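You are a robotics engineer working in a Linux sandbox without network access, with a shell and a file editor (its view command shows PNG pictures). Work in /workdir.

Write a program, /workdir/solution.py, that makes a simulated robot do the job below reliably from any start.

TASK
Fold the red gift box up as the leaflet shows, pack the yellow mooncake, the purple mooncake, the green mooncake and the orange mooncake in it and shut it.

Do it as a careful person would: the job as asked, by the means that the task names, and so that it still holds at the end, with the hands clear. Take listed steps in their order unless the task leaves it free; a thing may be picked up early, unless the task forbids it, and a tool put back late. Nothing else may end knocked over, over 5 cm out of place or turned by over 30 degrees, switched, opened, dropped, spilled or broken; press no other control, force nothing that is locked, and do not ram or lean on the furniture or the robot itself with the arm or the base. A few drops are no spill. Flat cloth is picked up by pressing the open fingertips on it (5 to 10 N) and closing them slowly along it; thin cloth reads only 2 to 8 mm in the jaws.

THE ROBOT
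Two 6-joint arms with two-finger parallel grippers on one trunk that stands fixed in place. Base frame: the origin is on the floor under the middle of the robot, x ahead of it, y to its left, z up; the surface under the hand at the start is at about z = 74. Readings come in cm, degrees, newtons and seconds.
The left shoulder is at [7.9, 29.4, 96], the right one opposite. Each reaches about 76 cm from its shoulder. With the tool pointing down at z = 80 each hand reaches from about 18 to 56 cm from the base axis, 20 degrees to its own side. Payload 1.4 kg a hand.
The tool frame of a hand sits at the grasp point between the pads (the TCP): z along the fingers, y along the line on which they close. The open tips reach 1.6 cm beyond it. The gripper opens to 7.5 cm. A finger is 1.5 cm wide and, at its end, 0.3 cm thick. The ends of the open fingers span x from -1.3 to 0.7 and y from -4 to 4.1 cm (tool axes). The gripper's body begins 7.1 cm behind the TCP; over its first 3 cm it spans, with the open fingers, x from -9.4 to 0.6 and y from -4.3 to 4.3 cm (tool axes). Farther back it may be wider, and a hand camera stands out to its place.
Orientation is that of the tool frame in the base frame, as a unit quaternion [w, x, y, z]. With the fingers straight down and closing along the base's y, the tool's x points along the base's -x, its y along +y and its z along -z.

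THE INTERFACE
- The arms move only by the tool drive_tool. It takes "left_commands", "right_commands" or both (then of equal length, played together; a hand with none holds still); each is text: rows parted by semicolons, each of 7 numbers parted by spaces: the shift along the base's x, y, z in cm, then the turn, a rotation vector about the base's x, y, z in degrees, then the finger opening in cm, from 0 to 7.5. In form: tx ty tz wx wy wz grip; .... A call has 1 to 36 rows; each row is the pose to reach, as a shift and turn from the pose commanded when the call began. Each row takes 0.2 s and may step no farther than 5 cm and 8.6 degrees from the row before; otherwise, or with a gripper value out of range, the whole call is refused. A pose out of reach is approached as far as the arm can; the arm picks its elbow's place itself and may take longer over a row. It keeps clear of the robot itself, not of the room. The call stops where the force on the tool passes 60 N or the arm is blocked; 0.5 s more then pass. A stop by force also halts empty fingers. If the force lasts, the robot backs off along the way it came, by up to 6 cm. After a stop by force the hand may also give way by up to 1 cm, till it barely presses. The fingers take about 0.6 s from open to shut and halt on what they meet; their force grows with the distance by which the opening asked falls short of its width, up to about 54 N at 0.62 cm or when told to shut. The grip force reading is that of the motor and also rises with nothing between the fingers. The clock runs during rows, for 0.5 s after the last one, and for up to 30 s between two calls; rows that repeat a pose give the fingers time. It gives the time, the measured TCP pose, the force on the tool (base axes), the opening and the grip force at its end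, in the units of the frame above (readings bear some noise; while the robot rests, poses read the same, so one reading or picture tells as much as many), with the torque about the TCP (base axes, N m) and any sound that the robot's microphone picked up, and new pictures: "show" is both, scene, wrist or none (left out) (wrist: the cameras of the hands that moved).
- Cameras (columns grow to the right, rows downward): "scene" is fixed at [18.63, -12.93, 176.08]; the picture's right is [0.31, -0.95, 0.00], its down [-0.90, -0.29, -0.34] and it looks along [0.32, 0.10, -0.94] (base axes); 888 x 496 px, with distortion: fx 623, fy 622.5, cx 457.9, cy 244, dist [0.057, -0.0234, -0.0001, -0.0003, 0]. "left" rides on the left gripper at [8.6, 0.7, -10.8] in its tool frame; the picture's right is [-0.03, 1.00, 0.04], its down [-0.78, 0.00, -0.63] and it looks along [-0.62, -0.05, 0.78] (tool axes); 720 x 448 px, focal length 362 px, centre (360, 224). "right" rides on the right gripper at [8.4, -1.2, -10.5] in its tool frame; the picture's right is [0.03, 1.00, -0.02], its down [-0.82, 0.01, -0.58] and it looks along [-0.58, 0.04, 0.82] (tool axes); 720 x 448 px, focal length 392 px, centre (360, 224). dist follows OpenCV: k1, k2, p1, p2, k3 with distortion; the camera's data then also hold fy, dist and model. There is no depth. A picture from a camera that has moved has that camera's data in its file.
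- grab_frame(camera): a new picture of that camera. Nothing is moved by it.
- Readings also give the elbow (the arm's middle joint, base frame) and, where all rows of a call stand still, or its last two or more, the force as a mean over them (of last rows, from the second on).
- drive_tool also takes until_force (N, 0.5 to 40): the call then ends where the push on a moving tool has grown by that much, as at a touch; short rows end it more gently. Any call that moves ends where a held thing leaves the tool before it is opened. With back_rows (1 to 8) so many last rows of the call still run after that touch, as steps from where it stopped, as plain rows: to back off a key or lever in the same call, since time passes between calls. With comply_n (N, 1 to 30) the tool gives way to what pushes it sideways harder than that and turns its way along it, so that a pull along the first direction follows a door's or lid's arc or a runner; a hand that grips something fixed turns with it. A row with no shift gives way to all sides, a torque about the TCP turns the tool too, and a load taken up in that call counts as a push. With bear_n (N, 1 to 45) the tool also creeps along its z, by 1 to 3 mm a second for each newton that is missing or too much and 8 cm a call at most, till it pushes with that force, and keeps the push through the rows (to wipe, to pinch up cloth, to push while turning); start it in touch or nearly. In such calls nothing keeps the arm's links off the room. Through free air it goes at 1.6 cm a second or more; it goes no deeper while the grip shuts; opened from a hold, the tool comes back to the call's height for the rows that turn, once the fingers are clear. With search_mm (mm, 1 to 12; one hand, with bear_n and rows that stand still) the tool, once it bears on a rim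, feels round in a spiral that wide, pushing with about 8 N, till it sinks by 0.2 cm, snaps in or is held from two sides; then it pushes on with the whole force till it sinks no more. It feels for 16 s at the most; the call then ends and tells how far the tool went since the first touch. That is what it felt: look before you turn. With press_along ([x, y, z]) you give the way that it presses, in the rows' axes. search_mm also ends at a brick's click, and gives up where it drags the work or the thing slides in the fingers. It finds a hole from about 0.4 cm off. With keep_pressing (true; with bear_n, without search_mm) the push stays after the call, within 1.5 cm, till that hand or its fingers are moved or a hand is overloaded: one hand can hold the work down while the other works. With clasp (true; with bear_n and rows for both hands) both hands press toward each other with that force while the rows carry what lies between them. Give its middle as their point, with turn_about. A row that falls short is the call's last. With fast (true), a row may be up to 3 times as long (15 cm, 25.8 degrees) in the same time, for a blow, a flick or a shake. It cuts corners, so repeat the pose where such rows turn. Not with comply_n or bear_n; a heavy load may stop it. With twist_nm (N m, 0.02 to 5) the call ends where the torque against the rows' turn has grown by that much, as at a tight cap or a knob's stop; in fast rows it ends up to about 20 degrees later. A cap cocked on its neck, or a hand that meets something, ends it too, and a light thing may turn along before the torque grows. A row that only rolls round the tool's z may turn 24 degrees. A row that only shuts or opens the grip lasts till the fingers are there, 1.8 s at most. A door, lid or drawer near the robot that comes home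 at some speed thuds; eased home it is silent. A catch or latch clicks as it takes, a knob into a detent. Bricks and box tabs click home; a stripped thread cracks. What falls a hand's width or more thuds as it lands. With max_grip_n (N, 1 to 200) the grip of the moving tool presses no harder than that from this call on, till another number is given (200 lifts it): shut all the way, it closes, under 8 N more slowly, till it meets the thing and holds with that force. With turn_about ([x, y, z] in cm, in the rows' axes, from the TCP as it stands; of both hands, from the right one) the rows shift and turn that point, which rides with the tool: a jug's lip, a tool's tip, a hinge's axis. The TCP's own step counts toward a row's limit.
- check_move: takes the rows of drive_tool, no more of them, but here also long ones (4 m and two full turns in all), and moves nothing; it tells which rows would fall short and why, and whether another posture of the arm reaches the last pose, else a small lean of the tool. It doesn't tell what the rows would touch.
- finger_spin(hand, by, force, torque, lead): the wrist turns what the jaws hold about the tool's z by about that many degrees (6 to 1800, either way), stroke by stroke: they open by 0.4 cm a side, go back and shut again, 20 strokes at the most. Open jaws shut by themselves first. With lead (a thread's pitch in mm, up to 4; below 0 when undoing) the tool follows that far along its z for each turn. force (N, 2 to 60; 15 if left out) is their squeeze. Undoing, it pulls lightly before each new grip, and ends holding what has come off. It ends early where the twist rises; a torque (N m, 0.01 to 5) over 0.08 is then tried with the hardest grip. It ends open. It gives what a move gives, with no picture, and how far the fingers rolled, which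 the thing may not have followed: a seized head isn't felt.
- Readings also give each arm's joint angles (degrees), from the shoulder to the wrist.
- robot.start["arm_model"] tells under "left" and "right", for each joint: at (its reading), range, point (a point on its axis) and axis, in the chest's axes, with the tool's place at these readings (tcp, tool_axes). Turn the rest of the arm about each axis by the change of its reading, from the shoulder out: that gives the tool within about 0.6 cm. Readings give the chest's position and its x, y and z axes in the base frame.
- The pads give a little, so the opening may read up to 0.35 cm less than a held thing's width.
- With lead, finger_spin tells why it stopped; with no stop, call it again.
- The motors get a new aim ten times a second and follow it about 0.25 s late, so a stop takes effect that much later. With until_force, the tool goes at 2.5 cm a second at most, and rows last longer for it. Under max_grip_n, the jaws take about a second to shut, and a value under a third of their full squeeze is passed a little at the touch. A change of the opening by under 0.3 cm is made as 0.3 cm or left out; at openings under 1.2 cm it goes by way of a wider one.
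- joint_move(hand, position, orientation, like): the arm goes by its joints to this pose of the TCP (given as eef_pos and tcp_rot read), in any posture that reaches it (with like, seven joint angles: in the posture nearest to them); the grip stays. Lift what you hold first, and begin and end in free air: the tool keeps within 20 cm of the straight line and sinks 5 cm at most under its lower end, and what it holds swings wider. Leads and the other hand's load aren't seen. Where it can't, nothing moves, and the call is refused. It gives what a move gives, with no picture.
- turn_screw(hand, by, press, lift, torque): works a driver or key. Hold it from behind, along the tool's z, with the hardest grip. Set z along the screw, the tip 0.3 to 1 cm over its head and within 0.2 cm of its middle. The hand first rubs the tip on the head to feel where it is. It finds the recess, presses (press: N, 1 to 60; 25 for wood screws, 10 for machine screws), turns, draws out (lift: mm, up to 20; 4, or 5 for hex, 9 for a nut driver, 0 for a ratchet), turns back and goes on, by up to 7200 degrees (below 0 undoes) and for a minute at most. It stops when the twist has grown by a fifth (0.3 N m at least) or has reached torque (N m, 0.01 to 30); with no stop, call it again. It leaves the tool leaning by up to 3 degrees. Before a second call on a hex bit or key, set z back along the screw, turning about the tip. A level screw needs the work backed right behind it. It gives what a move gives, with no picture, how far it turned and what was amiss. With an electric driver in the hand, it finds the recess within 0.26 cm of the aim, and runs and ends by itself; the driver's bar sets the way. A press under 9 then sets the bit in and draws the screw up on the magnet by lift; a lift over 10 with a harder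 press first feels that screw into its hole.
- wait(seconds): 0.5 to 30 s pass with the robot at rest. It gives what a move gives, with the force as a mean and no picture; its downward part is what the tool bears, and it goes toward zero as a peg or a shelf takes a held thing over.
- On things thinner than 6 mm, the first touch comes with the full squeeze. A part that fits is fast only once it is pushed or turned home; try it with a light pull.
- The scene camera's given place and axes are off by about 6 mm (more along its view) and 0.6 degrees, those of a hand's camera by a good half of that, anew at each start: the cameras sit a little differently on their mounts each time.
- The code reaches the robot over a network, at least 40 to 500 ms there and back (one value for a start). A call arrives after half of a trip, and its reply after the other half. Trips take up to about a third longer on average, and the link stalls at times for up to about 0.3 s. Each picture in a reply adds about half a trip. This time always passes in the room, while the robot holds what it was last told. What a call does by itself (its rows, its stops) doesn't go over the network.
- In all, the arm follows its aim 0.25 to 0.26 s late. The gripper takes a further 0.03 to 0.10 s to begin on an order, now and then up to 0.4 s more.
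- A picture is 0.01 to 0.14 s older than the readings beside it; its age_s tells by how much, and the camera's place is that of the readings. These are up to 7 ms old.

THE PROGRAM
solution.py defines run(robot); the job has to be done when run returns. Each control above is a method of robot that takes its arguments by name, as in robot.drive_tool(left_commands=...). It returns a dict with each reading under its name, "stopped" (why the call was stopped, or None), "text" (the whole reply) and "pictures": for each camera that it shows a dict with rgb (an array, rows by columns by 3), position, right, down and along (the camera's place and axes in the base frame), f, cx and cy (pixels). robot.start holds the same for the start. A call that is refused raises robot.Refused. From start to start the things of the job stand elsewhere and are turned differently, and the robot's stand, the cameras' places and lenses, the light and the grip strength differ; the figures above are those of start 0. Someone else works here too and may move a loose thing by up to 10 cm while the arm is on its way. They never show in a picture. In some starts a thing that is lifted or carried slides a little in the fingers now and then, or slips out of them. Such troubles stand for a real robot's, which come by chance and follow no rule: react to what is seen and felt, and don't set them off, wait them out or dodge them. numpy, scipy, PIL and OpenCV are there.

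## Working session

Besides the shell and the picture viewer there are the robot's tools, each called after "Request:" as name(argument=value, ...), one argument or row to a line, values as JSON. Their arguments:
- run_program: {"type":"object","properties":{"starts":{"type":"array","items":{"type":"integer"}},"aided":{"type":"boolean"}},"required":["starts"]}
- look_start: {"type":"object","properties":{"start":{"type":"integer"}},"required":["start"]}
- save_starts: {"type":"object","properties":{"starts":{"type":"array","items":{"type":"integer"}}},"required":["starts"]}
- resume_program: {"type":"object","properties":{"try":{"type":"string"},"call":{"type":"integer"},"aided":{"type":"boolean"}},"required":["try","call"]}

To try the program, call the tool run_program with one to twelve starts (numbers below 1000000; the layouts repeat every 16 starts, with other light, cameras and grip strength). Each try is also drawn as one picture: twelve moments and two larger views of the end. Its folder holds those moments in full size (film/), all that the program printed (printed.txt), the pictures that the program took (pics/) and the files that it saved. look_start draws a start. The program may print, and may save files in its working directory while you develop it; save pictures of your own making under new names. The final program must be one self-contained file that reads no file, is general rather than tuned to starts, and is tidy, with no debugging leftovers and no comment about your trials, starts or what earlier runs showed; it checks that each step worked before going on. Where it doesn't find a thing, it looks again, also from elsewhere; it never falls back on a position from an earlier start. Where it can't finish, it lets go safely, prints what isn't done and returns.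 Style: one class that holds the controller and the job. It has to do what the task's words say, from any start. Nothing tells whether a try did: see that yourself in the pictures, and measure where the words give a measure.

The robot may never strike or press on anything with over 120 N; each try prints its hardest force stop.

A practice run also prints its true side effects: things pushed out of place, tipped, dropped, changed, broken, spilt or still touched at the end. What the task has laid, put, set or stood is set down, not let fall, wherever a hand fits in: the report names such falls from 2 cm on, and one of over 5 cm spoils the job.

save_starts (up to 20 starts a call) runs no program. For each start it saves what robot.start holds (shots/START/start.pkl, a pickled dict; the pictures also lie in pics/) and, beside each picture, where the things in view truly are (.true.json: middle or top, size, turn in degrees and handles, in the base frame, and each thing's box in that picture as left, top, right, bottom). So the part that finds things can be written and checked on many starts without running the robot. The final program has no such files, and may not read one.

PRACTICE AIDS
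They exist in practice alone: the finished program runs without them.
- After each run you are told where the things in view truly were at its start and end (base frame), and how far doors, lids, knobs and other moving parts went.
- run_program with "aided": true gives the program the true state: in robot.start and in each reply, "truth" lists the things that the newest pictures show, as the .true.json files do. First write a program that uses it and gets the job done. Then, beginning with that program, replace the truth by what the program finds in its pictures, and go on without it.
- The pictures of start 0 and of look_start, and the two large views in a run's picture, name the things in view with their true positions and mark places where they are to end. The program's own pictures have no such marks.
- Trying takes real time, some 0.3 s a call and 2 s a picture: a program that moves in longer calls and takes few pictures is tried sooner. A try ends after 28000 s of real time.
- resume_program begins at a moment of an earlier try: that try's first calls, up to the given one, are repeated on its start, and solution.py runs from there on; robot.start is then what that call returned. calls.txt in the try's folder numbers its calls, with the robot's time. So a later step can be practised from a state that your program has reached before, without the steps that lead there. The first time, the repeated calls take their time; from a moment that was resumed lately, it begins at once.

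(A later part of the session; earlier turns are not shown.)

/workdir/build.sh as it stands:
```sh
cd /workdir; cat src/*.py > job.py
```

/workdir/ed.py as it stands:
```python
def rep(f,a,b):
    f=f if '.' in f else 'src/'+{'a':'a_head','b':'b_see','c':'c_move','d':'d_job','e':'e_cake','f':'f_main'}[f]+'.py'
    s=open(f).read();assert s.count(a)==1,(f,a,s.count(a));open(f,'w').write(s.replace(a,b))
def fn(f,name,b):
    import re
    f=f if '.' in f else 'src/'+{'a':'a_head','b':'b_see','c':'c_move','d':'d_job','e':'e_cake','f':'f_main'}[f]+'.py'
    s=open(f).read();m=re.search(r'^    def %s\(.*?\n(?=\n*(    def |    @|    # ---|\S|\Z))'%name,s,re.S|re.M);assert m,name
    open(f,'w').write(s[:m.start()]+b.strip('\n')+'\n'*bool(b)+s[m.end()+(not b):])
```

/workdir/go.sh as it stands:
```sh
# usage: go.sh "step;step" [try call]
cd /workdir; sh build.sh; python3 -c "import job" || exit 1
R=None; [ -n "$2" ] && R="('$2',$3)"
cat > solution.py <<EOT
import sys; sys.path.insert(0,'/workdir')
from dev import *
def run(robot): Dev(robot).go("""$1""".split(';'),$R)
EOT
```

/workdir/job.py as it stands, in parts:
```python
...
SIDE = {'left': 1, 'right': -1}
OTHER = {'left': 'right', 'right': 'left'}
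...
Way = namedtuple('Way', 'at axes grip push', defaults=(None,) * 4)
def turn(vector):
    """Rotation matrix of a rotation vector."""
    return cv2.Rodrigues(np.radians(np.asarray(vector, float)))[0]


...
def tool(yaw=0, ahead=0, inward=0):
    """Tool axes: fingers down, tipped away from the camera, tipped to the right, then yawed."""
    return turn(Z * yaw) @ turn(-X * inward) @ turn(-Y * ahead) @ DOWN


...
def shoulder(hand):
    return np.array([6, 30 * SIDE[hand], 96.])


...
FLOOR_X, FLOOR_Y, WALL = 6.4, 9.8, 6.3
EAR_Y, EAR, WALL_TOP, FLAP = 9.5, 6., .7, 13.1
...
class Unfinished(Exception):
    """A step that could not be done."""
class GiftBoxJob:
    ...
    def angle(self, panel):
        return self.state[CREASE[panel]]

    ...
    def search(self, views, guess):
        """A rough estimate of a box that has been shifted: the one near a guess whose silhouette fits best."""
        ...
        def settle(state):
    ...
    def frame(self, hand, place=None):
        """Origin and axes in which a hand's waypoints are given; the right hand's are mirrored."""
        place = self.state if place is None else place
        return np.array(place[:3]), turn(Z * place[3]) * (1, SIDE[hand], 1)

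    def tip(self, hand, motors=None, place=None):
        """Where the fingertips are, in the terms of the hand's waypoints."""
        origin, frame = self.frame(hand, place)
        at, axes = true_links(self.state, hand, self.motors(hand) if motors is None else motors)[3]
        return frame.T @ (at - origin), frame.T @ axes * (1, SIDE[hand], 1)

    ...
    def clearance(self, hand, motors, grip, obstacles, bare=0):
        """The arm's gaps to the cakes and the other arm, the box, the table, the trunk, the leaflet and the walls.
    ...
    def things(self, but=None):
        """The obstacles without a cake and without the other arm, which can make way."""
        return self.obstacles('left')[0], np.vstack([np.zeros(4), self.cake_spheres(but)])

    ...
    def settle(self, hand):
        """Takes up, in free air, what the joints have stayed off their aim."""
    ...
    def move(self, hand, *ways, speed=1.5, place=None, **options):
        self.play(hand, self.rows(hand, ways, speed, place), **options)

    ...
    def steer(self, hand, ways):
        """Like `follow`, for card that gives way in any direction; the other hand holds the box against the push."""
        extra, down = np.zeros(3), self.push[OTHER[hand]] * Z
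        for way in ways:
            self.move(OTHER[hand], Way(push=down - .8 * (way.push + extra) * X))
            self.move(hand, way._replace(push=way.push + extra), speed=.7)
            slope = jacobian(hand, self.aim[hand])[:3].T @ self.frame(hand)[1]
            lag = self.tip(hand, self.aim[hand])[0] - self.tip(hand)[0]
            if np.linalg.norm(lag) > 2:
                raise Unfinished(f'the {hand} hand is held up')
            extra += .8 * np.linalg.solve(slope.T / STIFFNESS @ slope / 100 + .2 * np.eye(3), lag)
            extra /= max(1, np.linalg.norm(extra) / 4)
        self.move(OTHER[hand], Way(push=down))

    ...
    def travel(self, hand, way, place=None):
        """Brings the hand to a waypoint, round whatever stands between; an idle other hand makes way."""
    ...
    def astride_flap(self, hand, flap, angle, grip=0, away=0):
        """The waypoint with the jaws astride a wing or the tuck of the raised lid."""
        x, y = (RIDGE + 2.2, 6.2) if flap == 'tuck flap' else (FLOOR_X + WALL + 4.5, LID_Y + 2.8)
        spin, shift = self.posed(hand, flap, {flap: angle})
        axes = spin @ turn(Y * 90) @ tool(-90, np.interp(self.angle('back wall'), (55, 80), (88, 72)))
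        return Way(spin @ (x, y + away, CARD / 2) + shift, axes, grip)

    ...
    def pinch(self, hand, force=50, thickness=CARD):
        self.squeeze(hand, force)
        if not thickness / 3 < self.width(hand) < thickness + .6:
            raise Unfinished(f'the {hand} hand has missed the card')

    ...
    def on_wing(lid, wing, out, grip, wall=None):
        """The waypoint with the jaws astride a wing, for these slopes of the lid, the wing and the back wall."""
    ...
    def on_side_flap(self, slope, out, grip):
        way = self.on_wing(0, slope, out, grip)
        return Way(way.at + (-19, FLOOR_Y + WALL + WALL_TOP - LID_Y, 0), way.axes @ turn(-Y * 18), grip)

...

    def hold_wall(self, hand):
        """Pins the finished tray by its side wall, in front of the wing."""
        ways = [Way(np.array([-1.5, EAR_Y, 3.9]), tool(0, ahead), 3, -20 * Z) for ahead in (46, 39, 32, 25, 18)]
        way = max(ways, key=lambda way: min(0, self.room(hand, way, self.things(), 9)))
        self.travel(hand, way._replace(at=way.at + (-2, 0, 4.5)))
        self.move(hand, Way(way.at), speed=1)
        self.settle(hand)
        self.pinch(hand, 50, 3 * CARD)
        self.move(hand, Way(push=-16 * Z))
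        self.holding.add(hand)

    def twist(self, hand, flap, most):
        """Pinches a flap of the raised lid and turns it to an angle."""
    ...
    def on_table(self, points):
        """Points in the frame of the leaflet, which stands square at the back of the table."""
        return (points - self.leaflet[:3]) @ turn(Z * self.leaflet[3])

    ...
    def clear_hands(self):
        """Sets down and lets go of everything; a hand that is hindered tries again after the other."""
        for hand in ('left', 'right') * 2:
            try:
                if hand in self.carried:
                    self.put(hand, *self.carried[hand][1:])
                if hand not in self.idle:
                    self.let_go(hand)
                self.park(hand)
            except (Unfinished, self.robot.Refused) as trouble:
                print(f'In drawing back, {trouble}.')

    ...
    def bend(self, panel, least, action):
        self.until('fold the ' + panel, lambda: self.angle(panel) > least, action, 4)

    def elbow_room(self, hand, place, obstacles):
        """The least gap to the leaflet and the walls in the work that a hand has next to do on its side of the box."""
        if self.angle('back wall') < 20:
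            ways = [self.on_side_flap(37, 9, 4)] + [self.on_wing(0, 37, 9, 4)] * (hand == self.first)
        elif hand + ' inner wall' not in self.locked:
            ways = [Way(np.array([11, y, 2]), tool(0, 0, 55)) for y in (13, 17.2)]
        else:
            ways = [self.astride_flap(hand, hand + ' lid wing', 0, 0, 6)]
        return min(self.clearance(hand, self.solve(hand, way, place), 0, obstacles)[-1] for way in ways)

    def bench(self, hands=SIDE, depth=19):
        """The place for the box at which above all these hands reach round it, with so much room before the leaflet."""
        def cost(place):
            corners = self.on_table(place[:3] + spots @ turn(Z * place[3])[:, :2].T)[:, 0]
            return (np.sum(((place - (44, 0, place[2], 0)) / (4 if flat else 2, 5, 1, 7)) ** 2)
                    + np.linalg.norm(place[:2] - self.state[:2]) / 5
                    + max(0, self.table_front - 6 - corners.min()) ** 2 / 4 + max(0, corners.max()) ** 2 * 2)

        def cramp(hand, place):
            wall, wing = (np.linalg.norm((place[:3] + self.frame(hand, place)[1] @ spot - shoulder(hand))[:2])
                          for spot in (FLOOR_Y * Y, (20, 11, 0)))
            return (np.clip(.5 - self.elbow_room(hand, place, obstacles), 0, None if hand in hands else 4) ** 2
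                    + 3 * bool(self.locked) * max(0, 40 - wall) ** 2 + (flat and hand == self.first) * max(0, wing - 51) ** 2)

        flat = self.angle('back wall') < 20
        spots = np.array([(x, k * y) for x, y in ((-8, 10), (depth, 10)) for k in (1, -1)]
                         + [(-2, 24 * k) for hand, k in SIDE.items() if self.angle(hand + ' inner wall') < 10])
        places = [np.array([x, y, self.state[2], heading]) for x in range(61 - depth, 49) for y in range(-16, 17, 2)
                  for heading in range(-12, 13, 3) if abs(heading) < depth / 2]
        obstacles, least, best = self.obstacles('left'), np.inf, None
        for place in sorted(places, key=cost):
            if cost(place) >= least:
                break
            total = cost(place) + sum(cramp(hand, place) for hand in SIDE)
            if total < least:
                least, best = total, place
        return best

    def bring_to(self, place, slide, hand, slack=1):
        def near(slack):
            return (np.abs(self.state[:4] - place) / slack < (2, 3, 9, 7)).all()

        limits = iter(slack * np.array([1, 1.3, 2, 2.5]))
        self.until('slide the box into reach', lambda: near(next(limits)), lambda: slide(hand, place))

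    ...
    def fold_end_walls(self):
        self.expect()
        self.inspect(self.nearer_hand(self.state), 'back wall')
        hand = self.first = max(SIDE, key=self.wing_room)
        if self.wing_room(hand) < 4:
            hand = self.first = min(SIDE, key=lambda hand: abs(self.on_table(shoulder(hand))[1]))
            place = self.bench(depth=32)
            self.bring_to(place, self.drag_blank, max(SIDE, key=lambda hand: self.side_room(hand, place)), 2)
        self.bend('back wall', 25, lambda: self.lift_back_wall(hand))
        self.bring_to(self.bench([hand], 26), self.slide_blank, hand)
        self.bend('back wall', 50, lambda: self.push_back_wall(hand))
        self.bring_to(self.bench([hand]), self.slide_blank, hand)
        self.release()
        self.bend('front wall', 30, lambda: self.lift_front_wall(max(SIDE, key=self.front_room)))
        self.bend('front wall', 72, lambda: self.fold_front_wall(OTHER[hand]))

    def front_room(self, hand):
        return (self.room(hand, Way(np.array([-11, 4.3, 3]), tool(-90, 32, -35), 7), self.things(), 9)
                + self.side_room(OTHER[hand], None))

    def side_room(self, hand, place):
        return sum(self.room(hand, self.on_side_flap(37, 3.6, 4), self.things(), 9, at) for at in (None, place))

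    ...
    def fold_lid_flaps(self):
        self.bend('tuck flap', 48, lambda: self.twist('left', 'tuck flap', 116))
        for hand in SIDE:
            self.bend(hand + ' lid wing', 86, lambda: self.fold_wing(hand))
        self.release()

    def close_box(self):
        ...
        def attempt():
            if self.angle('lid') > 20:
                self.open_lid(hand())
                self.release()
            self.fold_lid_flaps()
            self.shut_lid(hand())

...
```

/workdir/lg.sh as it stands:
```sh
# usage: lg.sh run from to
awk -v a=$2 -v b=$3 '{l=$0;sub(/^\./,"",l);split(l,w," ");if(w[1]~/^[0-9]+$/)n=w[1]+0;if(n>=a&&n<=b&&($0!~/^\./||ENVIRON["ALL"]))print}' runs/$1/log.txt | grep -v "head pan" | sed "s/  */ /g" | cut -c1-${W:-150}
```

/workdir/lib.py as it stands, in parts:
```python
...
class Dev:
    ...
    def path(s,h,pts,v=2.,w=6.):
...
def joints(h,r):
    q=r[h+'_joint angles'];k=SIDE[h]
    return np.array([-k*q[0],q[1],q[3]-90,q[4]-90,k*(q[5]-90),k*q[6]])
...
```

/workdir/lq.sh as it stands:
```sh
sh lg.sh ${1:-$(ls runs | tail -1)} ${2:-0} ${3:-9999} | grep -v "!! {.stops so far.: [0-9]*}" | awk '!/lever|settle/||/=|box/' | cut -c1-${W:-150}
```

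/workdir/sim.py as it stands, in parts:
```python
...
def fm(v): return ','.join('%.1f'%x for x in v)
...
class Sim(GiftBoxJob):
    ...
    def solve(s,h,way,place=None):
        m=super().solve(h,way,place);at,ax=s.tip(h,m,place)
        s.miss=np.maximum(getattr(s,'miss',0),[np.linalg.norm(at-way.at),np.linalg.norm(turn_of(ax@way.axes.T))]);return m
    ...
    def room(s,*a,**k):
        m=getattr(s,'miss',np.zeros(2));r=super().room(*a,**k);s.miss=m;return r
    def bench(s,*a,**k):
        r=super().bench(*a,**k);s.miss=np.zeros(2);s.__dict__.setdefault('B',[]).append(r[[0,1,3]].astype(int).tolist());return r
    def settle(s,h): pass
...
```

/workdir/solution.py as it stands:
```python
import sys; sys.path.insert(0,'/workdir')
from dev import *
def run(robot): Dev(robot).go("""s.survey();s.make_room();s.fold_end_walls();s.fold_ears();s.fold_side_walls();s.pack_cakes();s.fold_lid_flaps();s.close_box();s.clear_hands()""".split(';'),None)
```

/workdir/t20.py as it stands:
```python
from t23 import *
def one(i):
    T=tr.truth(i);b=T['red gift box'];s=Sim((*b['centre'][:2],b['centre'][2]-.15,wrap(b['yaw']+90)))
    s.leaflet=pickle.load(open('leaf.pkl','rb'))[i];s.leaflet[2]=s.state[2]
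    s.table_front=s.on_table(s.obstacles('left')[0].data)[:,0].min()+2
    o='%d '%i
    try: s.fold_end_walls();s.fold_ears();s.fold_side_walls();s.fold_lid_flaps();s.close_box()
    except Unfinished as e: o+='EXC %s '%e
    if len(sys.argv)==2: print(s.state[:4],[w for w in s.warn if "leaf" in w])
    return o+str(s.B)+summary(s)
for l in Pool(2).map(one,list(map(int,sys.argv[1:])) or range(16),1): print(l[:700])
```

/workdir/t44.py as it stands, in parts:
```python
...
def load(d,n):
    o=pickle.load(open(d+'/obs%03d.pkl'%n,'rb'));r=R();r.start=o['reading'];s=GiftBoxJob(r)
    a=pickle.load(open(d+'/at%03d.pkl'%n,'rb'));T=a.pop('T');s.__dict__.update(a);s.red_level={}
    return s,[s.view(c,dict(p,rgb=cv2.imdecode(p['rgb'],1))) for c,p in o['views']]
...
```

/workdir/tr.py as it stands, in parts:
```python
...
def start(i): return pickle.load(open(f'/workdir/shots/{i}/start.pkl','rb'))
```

```bash
cd /workdir && cat > e1.py <<'EOF'
from ed import *
fn('f','elbow_room','''    def best_place(self, depth, cramp):
        """The place for the box, near the middle and with so much room before the leaflet, that cramps the arms least."""
        def cost(place):
            corners = self.on_table(place[:3] + spots @ turn(Z * place[3])[:, :2].T)[:, 0]
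            return (np.sum(((place - (44, 0, place[2], 0)) / (2, 5, 1, 7)) ** 2) + np.linalg.norm(place[:2] - self.state[:2]) / 5
                    + max(0, self.table_front - 6 - corners.min()) ** 2 / 4 + max(0, corners.max()) ** 2 * 2)

        spots = np.array([(x, k * y) for x, y in ((-8, 10), (depth, 10)) for k in (1, -1)]
                         + [(-2, 24 * k) for hand, k in SIDE.items() if self.angle(hand + ' inner wall') < 10])
        places = [np.array([x, y, self.state[2], heading]) for x in range(61 - depth, 49) for y in range(-16, 17, 2)
                  for heading in range(-12, 13, 3) if abs(heading) < depth / 2]
        least, best = np.inf, None
        for place in sorted(places, key=cost):
            if cost(place) >= least:
                break
            total = cost(place) + cramp(place)
            if total < least:
                least, best = total, place
        return best

    def flat_bench(self, dragger, lifter):
        """The place to which one hand can draw the flat blank by its side flap, and where one reaches under a wing."""
        def cramp(place):
            gaps = [self.clearance(hand, self.solve(hand, way, place), 0, obstacles)[3:].min()
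                    for hand, way in ((dragger, self.on_side_flap(37, 9, 4)), (lifter, self.on_wing(0, 37, 9, 4)))]
            reach = np.linalg.norm((place[:3] + self.frame(lifter, place)[1] @ (20, 11, 0) - shoulder(lifter))[:2])
            return sum(4 * max(0, .5 - gap) ** 2 for gap in gaps) + max(0, reach - 51) ** 2

        obstacles = self.things()
        return self.best_place(32, cramp)
''')
fn('f','bench','''    def bench(self, hands=SIDE, depth=19):
        """The place at which above all these hands keep clear of the leaflet and the walls in their next work."""
        def cramp(hand, place):
            ways = ([self.astride_flap(hand, hand + ' lid wing', 0, 0, 6)] if hand + ' inner wall' in self.locked
                    else [Way(np.array([11, y, 2]), tool(0, 0, 55)) for y in (13, 17.2)])
            gap = min(self.clearance(hand, self.solve(hand, way, place), 0, obstacles)[-1] for way in ways)
            reach = np.linalg.norm((place[:3] + self.frame(hand, place)[1] @ Y * FLOOR_Y - shoulder(hand))[:2])
            return np.clip(.5 - gap, 0, None if hand in hands else 4) ** 2 + 3 * bool(self.locked) * max(0, 40 - reach) ** 2

        obstacles = self.things()
        return self.best_place(depth, lambda place: sum(cramp(hand, place) for hand in SIDE))
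''')
rep('f', """            place = self.bench(depth=32)
            self.bring_to(place, self.drag_blank, max(SIDE, key=lambda hand: self.side_room(hand, place)), 2)
""", """            dragger = max(SIDE, key=self.side_room)
            self.bring_to(self.flat_bench(dragger, hand), self.drag_blank, dragger, 2)
""")
rep('f', "self.side_room(OTHER[hand], None)", "self.side_room(OTHER[hand])")
fn('f','side_room','''    def side_room(self, hand):
        return 2 * self.room(hand, self.on_side_flap(37, 3.6, 4), self.things(), 9)
''')
EOF
PYTHONPATH=. python3 e1.py; sh build.sh; grep -n "def bench" -A3 sim.py | cut -c1-200; sed -i 's/def bench(s,/def best_place(s,/; s/super().bench(/super().best_place(/' sim.py; python3 t20.py 8 1 2>&1 | cut -c1-500
```

```text
52:    def bench(s,*a,**k):
53-        r=super().bench(*a,**k);s.miss=np.zeros(2);s.__dict__.setdefault('B',[]).append(r[[0,1,3]].astype(int).tolist());return r
54-    def settle(s,h): pass
55-    def view(s,*a): pass
8 [[36, -2, -6], [44, 6, 3], [44, 6, 3], [43, -12, 6], [44, 6, 3], [44, 6, 3], [44, -12, 9], [42, -6, 9], [43, -8, 6], [43, -8, 6], [43, 0, -3]]lift_back_wall:r leaf-1.8 | lift_back_wall:r deg13 | lift_back_wall:l cmd-0.2 | push_back_wall:r leaf-0.8 | inspect:r leaf-0.6 | fold_ear:l leaf-0.1 | hold_front:l cmd-1.0 | twist:l deg8 | take_flap:l leaf-0.3 | twist:l cmd-0.4
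1 [[34, 10, -9], [39, 8, -6], [42, 4, -9], [42, 4, -9], [42, 4, -9], [42, 4, -9], [42, 4, -9], [43, 2, 0], [43, 2, 0], [43, 2, 0], [43, 2, 0]]lift_back_wall:l deg8 | push_back_wall:l deg8 | fold_ear:r leaf-2.9 | inspect:r cmd-0.2
```

```bash
cd /workdir && cat > e1.py <<'EOF'
from ed import *
rep('f', "+ self.side_room(OTHER[hand])", "+ 2 * self.side_room(OTHER[hand])")
rep('f', "return 2 * self.room(hand, self.on_side_flap", "return self.room(hand, self.on_side_flap")
EOF
PYTHONPATH=. python3 e1.py; sh build.sh; cat t52.py | cut -c1-200; grep -n "FINGER\b\|^FINGER\|^HEEL\|^PALM\|^HAND" -A2 src/a_head.py | cut -c1-200 | head -40; for r in runs/158_*; do echo $r $(awk '/-- fold the right lid wing/{f=1} f' $r/log.txt | grep -v OBS | grep -o "^ *[0-9]* [a-z_]* . .*llw=[0-9]*" | awk '{print $1,$2,$3,$NF}' | head -4 | tr '\n' ';') ; done | cut -c1-200
```

```text
from sim import *
import pickle,sys,time
s=Sim();d=pickle.load(open('runs/%s/at%03d.pkl'%(sys.argv[1],int(sys.argv[2])),'rb'));d.pop('T');s.__dict__.update(d)
print(s.state[:4],s.leaflet,s.table_front)
exec(sys.argv[3])
78:FINGER = np.vstack([beads([.3, .2, -.25], [-.6, 1.2, -6.6], (.25, 1.2), 8),
79-                    beads([-.4, .2, -.25], [-5, 1, -5.4], (.25, 1), 8),
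80-                    beads([-1.2, .5, -2.6], [-2.8, 1.2, -6.6], (.5, 1.2), 3),
--
82:FINGER_EDGES = np.array([[x, k * (.35 + .28 * up), -up] for up in np.arange(0, 6.1, .25)
83-                         for x in (.55, -.65 - up) for k in (1, -1)])
84:PALM = np.vstack([beads([x, -3.2, -9], [x, 3.2, -9], (1.2, 1.2), 4) for x in (-.6, -3.1, -5.7, -8.2)]
85-                 + [beads([-4.4, 0, -12.1], [-4.4, 0, -19.6], (3, 3), 4),
86-                    beads([0, .3, -13.3], [7, .9, -13.3], (.8, .8), 5), [[9, 1, -13.3, 2]]])
87:HEEL = np.array([.6, 0, -8.7])                         # the palm's edge on the camera's side
88-EYE = np.array([8.4, .8, -12.3])
89-WRIST = np.array([[8, 0, -7.4, 3.4], [6, 0, -7.4, 3.4], [3, 0, -3, 3], [0, -1, 0, 3.6], [0, 1, 0, 3.6]])
runs/158_start200
runs/158_start201 891 steer r llw=96;909 steer r llw=98;911 steer r llw=104;913 steer r llw=107;
runs/158_start205 874 steer r llw=102;876 steer r llw=104;880 shut_lid r llw=110;881 let_go l llw=100;
runs/158_start206 920 steer r llw=103;924 steer r llw=106;926 steer r llw=111;928 shut_lid r llw=116;
runs/158_start208 830 squeeze l llw=89;890 steer r llw=91;893 let_go l llw=87;927 steer r llw=90;
runs/158_start211 868 steer r llw=101;870 steer r llw=103;872 steer r llw=105;875 shut_lid r llw=112;
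runs/158_start212
runs/158_start215 995 steer r llw=102;999 steer r llw=107;1001 shut_lid r llw=112;1002 let_go l llw=98;
runs/158_start216 1111 steer r llw=100;1115 steer r llw=104;1117 steer r llw=107;1119 shut_lid r llw=110;
runs/158_start221
```

```bash
cd /workdir && cat > t56.py <<'EOF'
from sim import *
import pickle,glob,os
for d in sorted(glob.glob('runs/158_*')+glob.glob('runs/150_*')):
    if not os.path.exists(d+'/joints.txt'): continue
    L=open(d+'/log.txt').read()
    m=re.search(r'-- fold the right lid wing (\d+)',L)
    if not m: continue
    n0=int(m[1]);J=[l.split() for l in open(d+'/joints.txt') if l.split()[1]=='hold_wall' and int(l.split()[0])>n0 and l.split()[2]=='left']
    if not J: continue
    n=int(J[0][0]);c=max(int(f[-7:-4]) if f[-8]=='t' else int(f[-8:-4]) for f in glob.glob(d+'/at*.pkl') if int(re.search(r'at(\d+)',f)[1])<n)
    s=Sim();D=pickle.load(open(d+'/at%03d.pkl'%c,'rb'));D.pop('T');s.__dict__.update(D)
    s.aim['left']=np.array(J[0][9:15],float);s.grip['left']=.9;at,ax=s.tip('left')
    seq=re.findall(r'^.\s*(\d+) (\w+) .*?llw=(\d+)',L[m.start():],re.M)
    print(d[5:],fm(s.state[[0,1,3]]),'ahead %.0f'%np.degrees(np.arctan2(ax[0,2],-ax[2,2])),'gap %.1f'%s.gaps('left')['left lid wing'],[x for x in seq if x[1]!='OBS'][:2])
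EOF
python3 t56.py 2>&1 | cut -c1-200
```

```text
150_start102 45.4,2.8,-0.6 ahead 46 gap 0.6 [('940', 'steer', '104'), ('942', 'steer', '106')]
150_start24 44.3,-2.6,-4.0 ahead 46 gap 0.9 [('1093', 'steer', '101'), ('1100', 'shut_lid', '107')]
150_start40 43.9,-2.5,-2.9 ahead 46 gap 0.8 []
150_start8 43.1,-3.6,-3.0 ahead 46 gap 1.0 []
150_start80 44.4,0.3,1.1 ahead 39 gap -0.3 [('828', 'squeeze', '89')]
150_start93 46.9,-0.8,-0.2 ahead 46 gap 0.8 []
150_start97 47.3,5.0,2.9 ahead 46 gap 1.1 [('1183', 'steer', '104'), ('1185', 'steer', '111')]
158_start201 47.1,-0.5,-2.3 ahead 46 gap 1.0 [('891', 'steer', '96'), ('909', 'steer', '98')]
158_start205 45.0,-0.4,-1.7 ahead 46 gap 0.9 [('874', 'steer', '102'), ('876', 'steer', '104')]
158_start206 44.2,0.2,-0.4 ahead 46 gap 0.7 [('920', 'steer', '103'), ('924', 'steer', '106')]
158_start208 44.5,2.8,1.5 ahead 39 gap -0.3 [('830', 'squeeze', '89'), ('890', 'steer', '91')]
158_start211 43.6,0.1,-1.9 ahead 46 gap 0.7 [('868', 'steer', '101'), ('870', 'steer', '103')]
158_start212 45.2,-0.3,0.7 ahead 46 gap 0.9 []
158_start215 44.4,0.4,-3.1 ahead 46 gap 0.7 [('995', 'steer', '102'), ('999', 'steer', '107')]
158_start216 43.9,-2.7,-3.2 ahead 46 gap 0.5 [('1111', 'steer', '100'), ('1115', 'steer', '104')]
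158_start221 44.1,-3.2,-2.8 ahead 46 gap 1.2 []
```

```bash
cd /workdir && W=260 sh lq.sh 158_start208 876 990 | sed 's/ \(fw\|lfe\|lbe\|low\|lwt\|liw\|rfe\|rbe\|row\|rwt\|riw\)=[0-9]*//g' | grep -v "travel\|steer l" | cut -c1-150 | head -90
```

```text
 876 shut_lid r 6.6,-1.1,20.0 e 0.2,-0.2,-0.3 w5.0 LIM3 lid=2
 878 steer r 6.6,-1.3,20.0 e 0.3,-0.4,-0.2 w5.0 LIM3 
 880 steer r 4.3,-1.0,19.1 e -0.2,-0.0,-0.6 w5.0 LIM3 lid=11 tf=69
 882 steer r 2.9,-0.9,19.0 e 0.1,0.1,-0.0 w5.0 LIM3 lid=13
 884 steer r 0.9,-0.8,18.0 e -0.2,0.2,-0.1 w5.0 LIM3 tf=79
 886 steer r -0.2,-0.8,17.4 e 0.2,0.2,0.4 w5.0 lid=19
 888 steer r -1.8,-0.8,16.4 e -0.0,0.2,0.7 w5.0 lid=28 tf=72
 890 steer r -2.2,-0.9,15.4 e 0.7,0.1,1.1 w5.0 llw=91 lid=32 tf=79
 892 steer r -2.3,-1.0,14.8 e 1.6,0.0,1.8 w5.0 tf=91
NOTE 892 the right hand is held up
 893 let_go l -3.5,11.7,12.7 e 0.3,0.0,0.1 w4.0 box(43.7 4.0 74.2 2 t0) llw=87 lid=37 tf=86
 895 let_go r -3.6,-0.8,22.3 e 0.2,-0.1,0.3 w5.0 box(43.0 4.0 74.2 2 t0) lid=20 tf=67
NOTE refind 898
 903 OBS lrs 0.88 0.1,-0.1,-0.1,-0.0 bw=91 lid=20 tf=66 llw=89(94)(86) rlw=97 1.3s
 903 OBS lrs 0.55 -12.9,-0.5,-0.1,-0.0 bw=97 lid=60(20) tf=43(67) llw=30(87)(94)(86) rlw=99? 16.0s
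 906 OBS ls 0.85 0.2,-0.0,-0.1,-0.0 bw=92 lid=20 tf=66 llw=89(94)(86) rlw=98 0.0s
-- tuck the lid in 906 AGAIN1
 909 OBS rs 0.87 0.4,-0.2,-0.1,-0.2 bw=90 lid=22 tf=68 llw=88(94)(86) rlw=99? 0.2s
 911 hold_rim l -3.6,9.1,7.8 e -0.3,-0.1,0.0 w4.0 
 916 hold_rim l -3.4,9.1,6.5 e -0.1,-0.1,-0.4 w4.0 
 919 OBS rs 0.85 0.4,-0.2,-0.1,-0.3 bw=90 lid=22 tf=68 llw=86?(95)(86) rlw=101?(98) 0.3s
 921 shut_lid r 1.1,-0.6,18.1 e -0.0,0.3,-0.2 w5.0 tf=70
 923 steer r 0.2,-0.6,16.9 e -0.9,0.4,-1.2 w5.0 lid=25 tf=80
 925 steer r 0.0,-0.7,17.5 e -0.1,0.3,0.1 w5.0 tf=73
 927 steer r -0.7,-0.7,16.9 e 0.0,0.3,0.1 w5.0 llw=90 lid=28 tf=75
 929 steer r -1.2,-0.8,16.2 e 0.3,0.2,0.1 w5.0 lid=30 tf=80
 931 steer r -1.7,-1.0,15.5 e 0.4,-0.0,0.3 w5.0 tf=86
 933 steer r -1.8,-1.1,15.3 e 1.0,-0.1,0.9 w5.0 tf=88
 935 steer r -1.9,-1.1,14.9 e 1.4,-0.1,1.3 w5.0 tf=94
 937 steer r -2.0,-1.2,14.6 e 1.9,-0.2,1.7 w5.0 tf=100
NOTE 937 the right hand is held up
 938 let_go l -4.6,12.5,10.8 e -1.2,0.5,-1.9 w4.0 box(41.7 8.7 76.1 4 t11) pur[-1.9 -3.9 0.6] gre[3.5 3.3 2.0] ora[3.4 -3.9 0.6] tf=110
 940 let_go r -4.7,-1.2,21.8 e -0.0,-0.2,0.2 w5.0 lid=20 tf=67
NOTE refind 943
 948 OBS lrs 0.87 0.2,-0.1,-0.1,0.2 bw=92 lid=20 tf=66 llw=88(94)(86) rlw=97 1.3s
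 948 OBS lrs 0.59 -12.8,-0.2,-0.1,-0.1 bw=96 lid=62(20) tf=41(67) llw=38(86)(94)(86) rlw=101?(98) 15.7s
 951 OBS ls 0.84 0.2,-0.0,-0.1,0.2 bw=92 lid=20 tf=67 llw=88(94)(86) rlw=97 0.0s
-- tuck the lid in 951 AGAIN2
 954 OBS rs 0.86 0.4,-0.1,-0.1,-0.0 bw=90 lid=21 tf=68 llw=85(94)(86) rlw=99? 0.3s
 956 hold_rim l -3.5,9.1,7.8 e -0.2,-0.1,0.0 w4.0 
 961 hold_rim l -3.8,9.0,6.6 e -0.5,-0.2,-0.3 w4.0 
 964 OBS rs 0.86 0.4,-0.1,-0.1,-0.1 bw=90 lid=22 tf=67 llw=84?(95)(86) rlw=101?(98) 0.3s
 966 shut_lid r 1.0,-1.0,18.6 e -0.1,-0.1,0.3 w5.0 
 968 steer r 0.4,-1.0,17.7 e -0.7,-0.0,-0.4 w5.0 lid=24 tf=70
 970 steer r -0.1,-1.0,17.3 e -0.3,-0.0,-0.2 w5.0 lid=27 tf=72
 972 steer r -0.6,-1.0,16.8 e 0.0,-0.0,-0.0 w5.0 llw=89 lid=29 tf=74
 974 steer r -1.1,-1.0,16.3 e 0.3,-0.0,0.2 w5.0 llw=91 lid=32
 976 steer r -1.4,-1.0,15.6 e 0.7,-0.0,0.4 w5.0 tf=86
 978 steer r -2.0,-1.0,15.0 e 0.8,-0.0,0.6 w5.0 tf=90
 980 steer r -2.1,-1.0,14.7 e 1.3,-0.0,1.0 w5.0 tf=95
 982 steer r -2.2,-1.1,14.4 e 1.7,-0.1,1.5 w5.0 tf=100
NOTE 982 the right hand is held up
 983 let_go l -5.1,12.2,10.9 e -1.4,0.4,-1.8 w4.0 box(39.2 9.9 76.2 4 t12) pur[-3.0 -6.4 0.0] gre[3.5 3.3 2.0] ora[3.2 -4.8 0.3] llw=88 tf=109
 985 let_go r -4.6,-0.5,21.4 e 0.0,-0.2,-0.0 w5.0 lid=20 tf=67
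NOTE refind 988
```

```bash
cd /workdir && grep -n "def expect" -A16 src/b_see.py | cut -c1-170; grep -n "def observe" -A32 src/b_see.py | cut -c1-170
```

```text
324:    def expect(self, angles=None, slide=.5, spread=12):
325-        """After a touch the box may have slid, and these creases should stand near these angles."""
326-        stirred = [(4 if abs(self.angle(name)) > 8 else name == 'lid') * (name not in self.locked) for name in CREASE]
327-        self.doubt[:20, :20] += np.diag([slide, slide, 0, 4 * slide, *stirred]) ** 2
328-        for name, angle in (angles or {}).items():
329-            self.forget(CREASE[name], angle, spread)
330-
331-    def find_blank(self, views):
332-        """A first guess of where the flat blank lies, from the views laid out on the table top."""
333-        headings = range(-180, 180, 3)
334-        ground = np.stack(np.meshgrid(np.arange(-30., 120), np.arange(-90., 90), self.state[2] + CARD, indexing='ij'), -1)[:, :, 0]
335-        scores = np.zeros((len(headings), 76, 106))
336-        for view in views:
337-            pose = self.camera_pose(self.state, view)
338-            ahead = (ground - pose[0]) @ pose[1][:, 2] > 3
339-            plan = sample((view.red + .4) * view.free, project(view.picture, pose, ground)) * ahead
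340-            for heading, score in zip(headings, scores):
--
355:        def expected(state):
356-            tip, axes = true_links(state, hand, views[-1].motors)[3]
357-            return project(picture, self.camera_pose(state, views[-1]), corners @ axes.T + tip).ravel()
358-
359-        self.forget(JITTER[hand], 0, JITTER_SPREAD)
360-        seen = []
361-        for left, top in expected(self.state).reshape(2, 2).astype(int) - 50:
362-            window = bright[top:top + 115, left:left + 100]
363-            dark, ground = np.percentile(window[-15:], 12), np.percentile(window[:25], 30)
364-            _, labels = cv2.connectedComponents((window < (dark + ground) / 2).astype(np.uint8))
365-            rows, columns = np.nonzero(labels == 1 + np.bincount(labels[-1], minlength=2)[1:].argmax())
366-            if ground < 1.6 * dark or not len(rows) or rows[0] == 0 or (rows < rows[0] + 3).sum() > 30:
367-                return False
368-            seen += [left + columns[rows < rows[0] + 3].mean(), top + rows[0] - .5]
369-        slope = np.zeros((4, len(self.state)))
370-        for i in np.r_[MOUNT[hand]]:
371-            slope[:, i] = (expected(self.state + .1 * np.eye(len(self.state))[i]) - expected(self.state)) * 10
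269:    def observe(self, *cameras, views=(), otherwise=None):
270-        """Looks through the cameras and updates the estimate; tells the share of the outline that fits.
271-
272-        `otherwise` gives the crease angles that are to be expected if the last step has failed."""
273-        views = list(views) + [self.view(camera) for camera in cameras]
274-        for view in views:
275-            self.forget(JITTER[view.camera], 0, JITTER_SPREAD)
276-            if view.camera in SIDE:
277-                self.doubt[ARM[view.camera], ARM[view.camera]] += np.eye(15) * .03 ** 2
278-        slopes = [self.camera_slopes(view) for view in views]
279-        spread = np.sqrt(np.diag(self.doubt))
280-
281-        def rate(state):
282-            score, share = self.agreement(views, state)
283-            return score - 4 * np.log1p(((state - self.state)[:20] / spread[:20]) ** 2 / 2).sum(), share
284-
285-        def settle(state):
286-            state = self.fit(views, slopes, state, (40, 28, 18, 12, 8))[0]
287-            scatter = {}
288-            for i in 4 + np.flatnonzero(spread[4:20] > 3):
289-                angles = np.arange(*TRAVEL.get(NAMES[i - 3].split()[-1], (0, 126)), 3.)
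290-                angles = angles[np.abs(angles - self.state[i]) < (200 if spread[i] > LOOSE else 18)]
291-                trials = np.tile(state, (len(angles) + 1, 1))
292-                trials[1:, i] = angles
293-                scores = np.array([rate(trial)[0] for trial in trials])
294-                state = trials[scores.argmax()]
295-                if spread[i] > LOOSE or abs(state[i] - self.state[i]) > LOOSE:
296-                    scatter[i] = np.sqrt(np.average((trials[:, i] - state[i]) ** 2, weights=np.exp((scores - scores.max()) / 3)) + 4)
297-            state, known = self.fit(views, slopes, state, (8, 5, 4, 4))
298-            return (*rate(state), state, known, scatter)
299-
300-        best = settle(self.state)
301-        if otherwise:
```

```bash
cd /workdir && for r in runs/158_* runs/150_*; do awk '/-- fold the left lid wing/{f=1} /-- tuck the lid/{exit} f' $r/log.txt 2>/dev/null | grep OBS | tail -1 | grep -o "[lr]lw=[^ ]*" | tr '\n' ' '; done; echo; cat > e1.py <<'EOF'
from ed import *
rep('d', """        ways = [Way(np.array([-1.5, EAR_Y, 3.9]), tool(0, ahead), 3, -20 * Z) for ahead in (46, 39, 32, 25, 18)]
""", """        winged = self.angle(hand + ' lid wing') > 70
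        ways = [Way(np.array([-1.5 - winged * min(3, (47 - ahead) / 6), EAR_Y, 3.9]), tool(0, ahead), 3, -20 * Z)
                for ahead in (46, 39, 32, 25, 18)]
""")
rep('c', """            if np.linalg.norm(lag) > 2:
                raise Unfinished(f'the {hand} hand is held up')
""", """            if np.linalg.norm(lag) > 2:
                self.move(hand, Way(self.tip(hand)[0] - lag, push=0 * Z))
                self.move(OTHER[hand], Way(push=down))
                raise Unfinished(f'the {hand} hand is held up')
""")
rep('f', """        for hand in ('left', 'right') * 2:
""", """        for hand in sorted(SIDE, key=lambda hand: hand in self.holding) * 2:
""")
rep('f', "self.bend(hand + ' lid wing', 86,", "self.bend(hand + ' lid wing', 91,")
rep('f', "if self.angle('lid') > 20:", "if self.angle('lid') > 15:")
EOF
PYTHONPATH=. python3 e1.py; sh build.sh; python3 t52.py 158_start208 827 "
for dy in (0,2,4):
    s.state[1]+=dy;s.holding.clear();s.hold_wall('left');at,ax=s.tip('left');s.grip['left']=.9;print(fm(s.state[:4]),fm(at),np.degrees(np.arctan2(ax[0,2],-ax[2,2])),s.near('left',1.5));s.state[1]-=dy
print(s.warn)" 2>&1 | cut -c1-400
```

```text
llw=97(94) rlw=100?(95) llw=99? rlw=97 llw=93 rlw=99 llw=97(89) rlw=99 llw=96 rlw=98 llw=96 rlw=97 llw=99 rlw=98 llw=99 rlw=99 llw=96 rlw=99 llw=98 rlw=96 llw=94 rlw=99 llw=96 rlw=98 llw=99 rlw=99 llw=91 rlw=110?(99) llw=98 rlw=111?(97) llw=101 rlw=117?(98) 
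[44.5  2.8 73.9  1.5] [72.   4.  73.8 -0.3] -41.701912387794785
44.5,2.8,73.9,1.5 -4.0,9.5,3.9 32.00000000000003 fw:0.1 lfe:0.3 llw:0.9 low:-0.1 lwt:-0.1 liw:-0.1
44.5,4.8,73.9,1.5 -4.0,9.5,3.9 32.00000000000003 fw:0.1 lfe:0.3 llw:0.9 low:-0.1 lwt:-0.1 liw:-0.1
44.5,6.8,73.9,1.5 -4.0,9.5,3.9 32.00000000000002 fw:0.1 lfe:0.3 llw:0.9 low:-0.1 lwt:-0.1 liw:-0.1
['hold_wall>travel l card:-0.3', 'hold_wall>travel l card:-0.3']
```

```bash
cd /workdir && python3 t52.py 158_start208 827 "
for dy in (0,3):
  s.state[1]+=dy
  for x,a in ((-1.5,46),(-1,46),(-2,43),(-2.7,39),(-3.3,36),(-4,32)):
    for z in (3.9,4.6):
      w=Way(np.array([x,EAR_Y,z]),tool(0,a),.9);m=s.solve('left',w);s.aim['left']=m;s.grip['left']=.9
      print(dy,x,a,z,[round(s.clearance('left',m+s.give('left',m,-f*Z),3,s.things())[3],1) for f in (0,10,16,20)],s.near('left',1.5).split(' low')[0])
" 2>&1 | cut -c1-400
```

```text
[44.5  2.8 73.9  1.5] [72.   4.  73.8 -0.3] -41.701912387794785
0 -1.5 46 3.9 [np.float64(7.5), np.float64(3.6), np.float64(1.2), np.float64(-0.3)] fw:1.0 lfe:0.2 llw:1.0
0 -1.5 46 4.6 [np.float64(7.5), np.float64(3.6), np.float64(1.3), np.float64(-0.2)] fw:1.4 lfe:0.2 llw:1.0
0 -1 46 3.9 [np.float64(8.0), np.float64(4.0), np.float64(1.7), np.float64(0.2)] fw:1.3 lfe:0.2 llw:0.5
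0 -1 46 4.6 [np.float64(8.0), np.float64(4.1), np.float64(1.7), np.float64(0.2)] lfe:0.2 llw:0.5
0 -2 43 3.9 [np.float64(7.2), np.float64(3.4), np.float64(1.2), np.float64(-0.2)] fw:0.9 lfe:0.2 llw:0.9
0 -2 43 4.6 [np.float64(7.2), np.float64(3.5), np.float64(1.3), np.float64(-0.1)] fw:1.4 lfe:0.2 llw:0.9
0 -2.7 39 3.9 [np.float64(6.7), np.float64(3.3), np.float64(1.3), np.float64(0.0)] fw:0.7 lfe:0.2 llw:0.9
0 -2.7 39 4.6 [np.float64(6.7), np.float64(3.3), np.float64(1.4), np.float64(0.1)] fw:1.1 lfe:0.3 llw:0.9
0 -3.3 36 3.9 [np.float64(6.4), np.float64(3.2), np.float64(1.4), np.float64(0.2)] fw:0.4 lfe:0.3 llw:0.9
0 -3.3 36 4.6 [np.float64(6.4), np.float64(3.3), np.float64(1.4), np.float64(0.2)] fw:0.9 lfe:0.3 llw:0.9
0 -4 32 3.9 [np.float64(6.1), np.float64(3.3), np.float64(1.6), np.float64(0.5)] fw:0.1 lfe:0.3 llw:0.9
0 -4 32 4.6 [np.float64(6.1), np.float64(3.3), np.float64(1.7), np.float64(0.6)] fw:0.5 lfe:0.3 llw:0.9
3 -1.5 46 3.9 [np.float64(7.5), np.float64(3.4), np.float64(1.0), np.float64(-0.6)] fw:1.0 lfe:0.2 llw:1.0
3 -1.5 46 4.6 [np.float64(7.5), np.float64(3.4), np.float64(1.0), np.float64(-0.6)] fw:1.4 lfe:0.2 llw:1.0
3 -1 46 3.9 [np.float64(8.0), np.float64(3.9), np.float64(1.4), np.float64(-0.2)] fw:1.3 lfe:0.2 llw:0.5
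3 -1 46 4.6 [np.float64(8.0), np.float64(3.9), np.float64(1.4), np.float64(-0.2)] lfe:0.2 llw:0.5
3 -2 43 3.9 [np.float64(7.2), np.float64(3.3), np.float64(1.0), np.float64(-0.5)] fw:0.9 lfe:0.2 llw:0.9
3 -2 43 4.6 [np.float64(7.2), np.float64(3.3), np.float64(1.0), np.float64(-0.5)] fw:1.4 lfe:0.2 llw:0.9
3 -2.7 39 3.9 [np.float64(6.8), np.float64(3.2), np.float64(1.1), np.float64(-0.3)] fw:0.7 lfe:0.2 llw:0.9
3 -2.7 39 4.6 [np.float64(6.8), np.float64(3.2), np.float64(1.1), np.float64(-0.2)] fw:1.1 lfe:0.3 llw:0.9
3 -3.3 36 3.9 [np.float64(6.4), np.float64(3.1), np.float64(1.2), np.float64(-0.1)] fw:0.4 lfe:0.3 llw:0.9
3 -3.3 36 4.6 [np.float64(6.4), np.float64(3.1), np.float64(1.2), np.float64(-0.1)] fw:0.9 lfe:0.3 llw:0.9
3 -4 32 3.9 [np.float64(6.1), np.float64(3.2), np.float64(1.4), np.float64(0.3)] fw:0.1 lfe:0.3 llw:0.9
3 -4 32 4.6 [np.float64(6.1), np.float64(3.2), np.float64(1.5), np.float64(0.4)] fw:0.5 lfe:0.3 llw:0.9
```

```bash
cd /workdir && cat > e1.py <<'EOF'
from ed import *
fn('d','hold_wall','''    def hold_wall(self, hand):
        """Pins the finished tray by its side wall; only a hand that leans well back stays clear of a folded wing."""
        winged = self.angle(hand + ' lid wing') > 70
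        ways = [Way(np.array([-1.5, EAR_Y, 3.9]), tool(0, ahead), 3, -20 * Z) for ahead in (46, 39, 32, 25, 18)]
        way = ways[0] if winged else max(ways, key=lambda way: min(0, self.room(hand, way, self.things(), 9)))
        self.travel(hand, way._replace(at=way.at + (-2, 0, 4.5)))
        self.move(hand, Way(way.at), speed=1)
        self.settle(hand)
        self.pinch(hand, 50, 3 * CARD)
        self.move(hand, Way(push=-(13 if winged else 16) * Z))
        self.holding.add(hand)
''')
rep('f', "self.bend(hand + ' lid wing', 91,", "self.bend(hand + ' lid wing', 90,")
EOF
PYTHONPATH=. python3 e1.py; sh go.sh "$(python3 -c 'import dev;print(dev.ALL)');s.clear_hands()"; python3 t20.py 0 2 2>&1 | cut -c1-400
```

```text
0 [[44, 2, 0], [44, 2, 0], [44, 2, 0], [44, 2, 0], [44, 2, 0], [44, 2, 0], [44, 2, 0], [44, 2, 0], [44, 2, 0], [44, 2, 0]]lift_back_wall:l deg8 | lift_back_wall:r cmd-0.4 | inspect:r cmd-0.7 | hold_front:r cmd-0.4
2 [[40, -8, 6], [42, -6, 9], [42, -6, 9], [42, -6, 9], [42, -6, 9], [42, -6, 9], [44, -4, 0], [44, -4, 0], [44, -4, 0], [44, -4, 0]]lift_back_wall:r deg8 | push_back_wall:r deg9 | fold_ear:l leaf-3.0
```

Request:
run_program(
  starts=[200,216,232,208,80,209,225,201],
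  aided=true,
)

```text
start 200: the simulator could not run this start; take another

start 216: the simulator could not run this start; take another

start 232: the program ran to its end; ended at 42 s after 25 calls; force stops 0; side effects: none; picture: runs/159_start232/film.png
truly, at the start (base frame, cm): red gift box middle [23.3, -22.5, 73.8], turned -130.0 degrees; yellow mooncake middle [29.8, 1.9, 74.9], turned -100.0 degrees; red gift box inside top [23.6, -22.7, 74.0], turned -130.0 degrees; purple mooncake middle [9.1, -51.0, 74.9], turned -94.0 degrees; green mooncake middle [49.8, -13.6, 74.9], turned 99.0 degrees; orange mooncake middle [4.3, -59.7, 74.9], turned 1.0 degrees; red gift box left front ear middle [24.1, -7.0, 73.8], turned to -0.0 degrees (shut 90.0, open 0.0); red gift box left wall top middle [33.9, -9.9, 73.8], turned to 0.0 degrees (shut 90.0, open 0.0); red gift box left inner wall middle [36.2, -7.3, 73.8], turned to 0.0 degrees (shut 90.0, open 0.0); red gift box left outer wall middle [31.7, -12.6, 73.8], turned to 0.0 degrees (shut 90.0, open 0.0); red gift box front wall middle [16.0, -16.3, 73.8], turned to 0.0 degrees (shut 90.0, open 0.0); red gift box right lid wing middle [30.7, -43.3, 73.8], turned to 0.0 degrees (shut 90.0, open 0.0); red gift box left back ear middle [38.5, -19.1, 73.8], turned to 0.0 degrees (shut 90.0, open 0.0); red gift box right back ear middle [22.5, -38.0, 73.8], turned to 0.0 degrees (shut 90.0, open 0.0); red gift box right inner wall middle [10.4, -37.7, 73.8], turned to 0.0 degrees (shut 90.0, open 0.0); red gift box back wall middle [30.6, -28.7, 73.8], turned to -0.0 degrees (shut 90.0, open 0.0)
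truly, at the end (base frame, cm): red gift box middle [23.3, -22.5, 73.8], turned -130.0 degrees; yellow mooncake middle [29.8, 1.9, 74.9], turned -100.0 degrees; red gift box inside top [23.6, -22.7, 74.0], turned -130.0 degrees; purple mooncake middle [9.1, -51.0, 74.9], turned -94.0 degrees; green mooncake middle [49.8, -13.6, 74.9], turned 99.0 degrees; orange mooncake middle [4.3, -59.7, 74.9], turned 1.0 degrees; red gift box back wall middle [30.6, -28.7, 73.8], turned to -0.0 degrees (shut 90.0, open 0.0); red gift box lid middle [37.7, -34.7, 73.8], turned to -0.0 degrees (shut 90.0, open 0.0); red gift box right lid wing middle [30.7, -43.3, 73.8], turned to 0.0 degrees (shut 90.0, open 0.0); red gift box tuck flap middle [44.6, -40.6, 73.8], turned to -0.0 degrees (shut 90.0, open 0.0); red gift box left lid wing middle [45.0, -26.4, 73.8], turned to 0.0 degrees (shut 90.0, open 0.0); red gift box left back ear middle [38.5, -19.1, 73.8], turned to 0.0 degrees (shut 90.0, open 0.0); leaflet middle [54.4, -49.0, 86.9], turned -127.0 degrees; red gift box left outer wall middle [31.7, -12.6, 73.8], turned to 0.0 degrees (shut 90.0, open 0.0); red gift box front wall middle [16.0, -16.3, 73.8], turned to 0.0 degrees (shut 90.0, open 0.0); red gift box left wall top middle [33.9, -9.9, 73.8], turned to 0.0 degrees (shut 90.0, open 0.0)
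truly, parts that move: red gift box left front ear turns from 90 (shut) to 0 (open) degrees: -0 at the start, -0 to -0 on the way, -0 at the end; red gift box left wall top turns from 90 (shut) to 0 (open) degrees: 0 at the start, 0 to 0 on the way, 0 at the end; red gift box left inner wall turns from 90 (shut) to 0 (open) degrees: 0 at the start, 0 to 0 on the way, 0 at the end; red gift box left outer wall turns from 90 (shut) to 0 (open) degrees: 0 at the start, 0 to 0 on the way, 0 at the end; red gift box front wall turns from 90 (shut) to 0 (open) degrees: 0 at the start, 0 to 0 on the way, 0 at the end; red gift box right lid wing turns from 90 (shut) to 0 (open) degrees: 0 at the start, 0 to 0 on the way, 0 at the end; red gift box left back ear turns from 90 (shut) to 0 (open) degrees: 0 at the start, 0 to 0 on the way, 0 at the end; red gift box right back ear turns from 90 (shut) to 0 (open) degrees: 0 at the start, 0 to 0 on the way, 0 at the end

start 208: the simulator could not run this start; take another

start 80: the simulator could not run this start; take another

start 209: the simulator could not run this start; take another

start 225: the simulator could not run this start; take another

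start 201: the simulator could not run this start; take another
```

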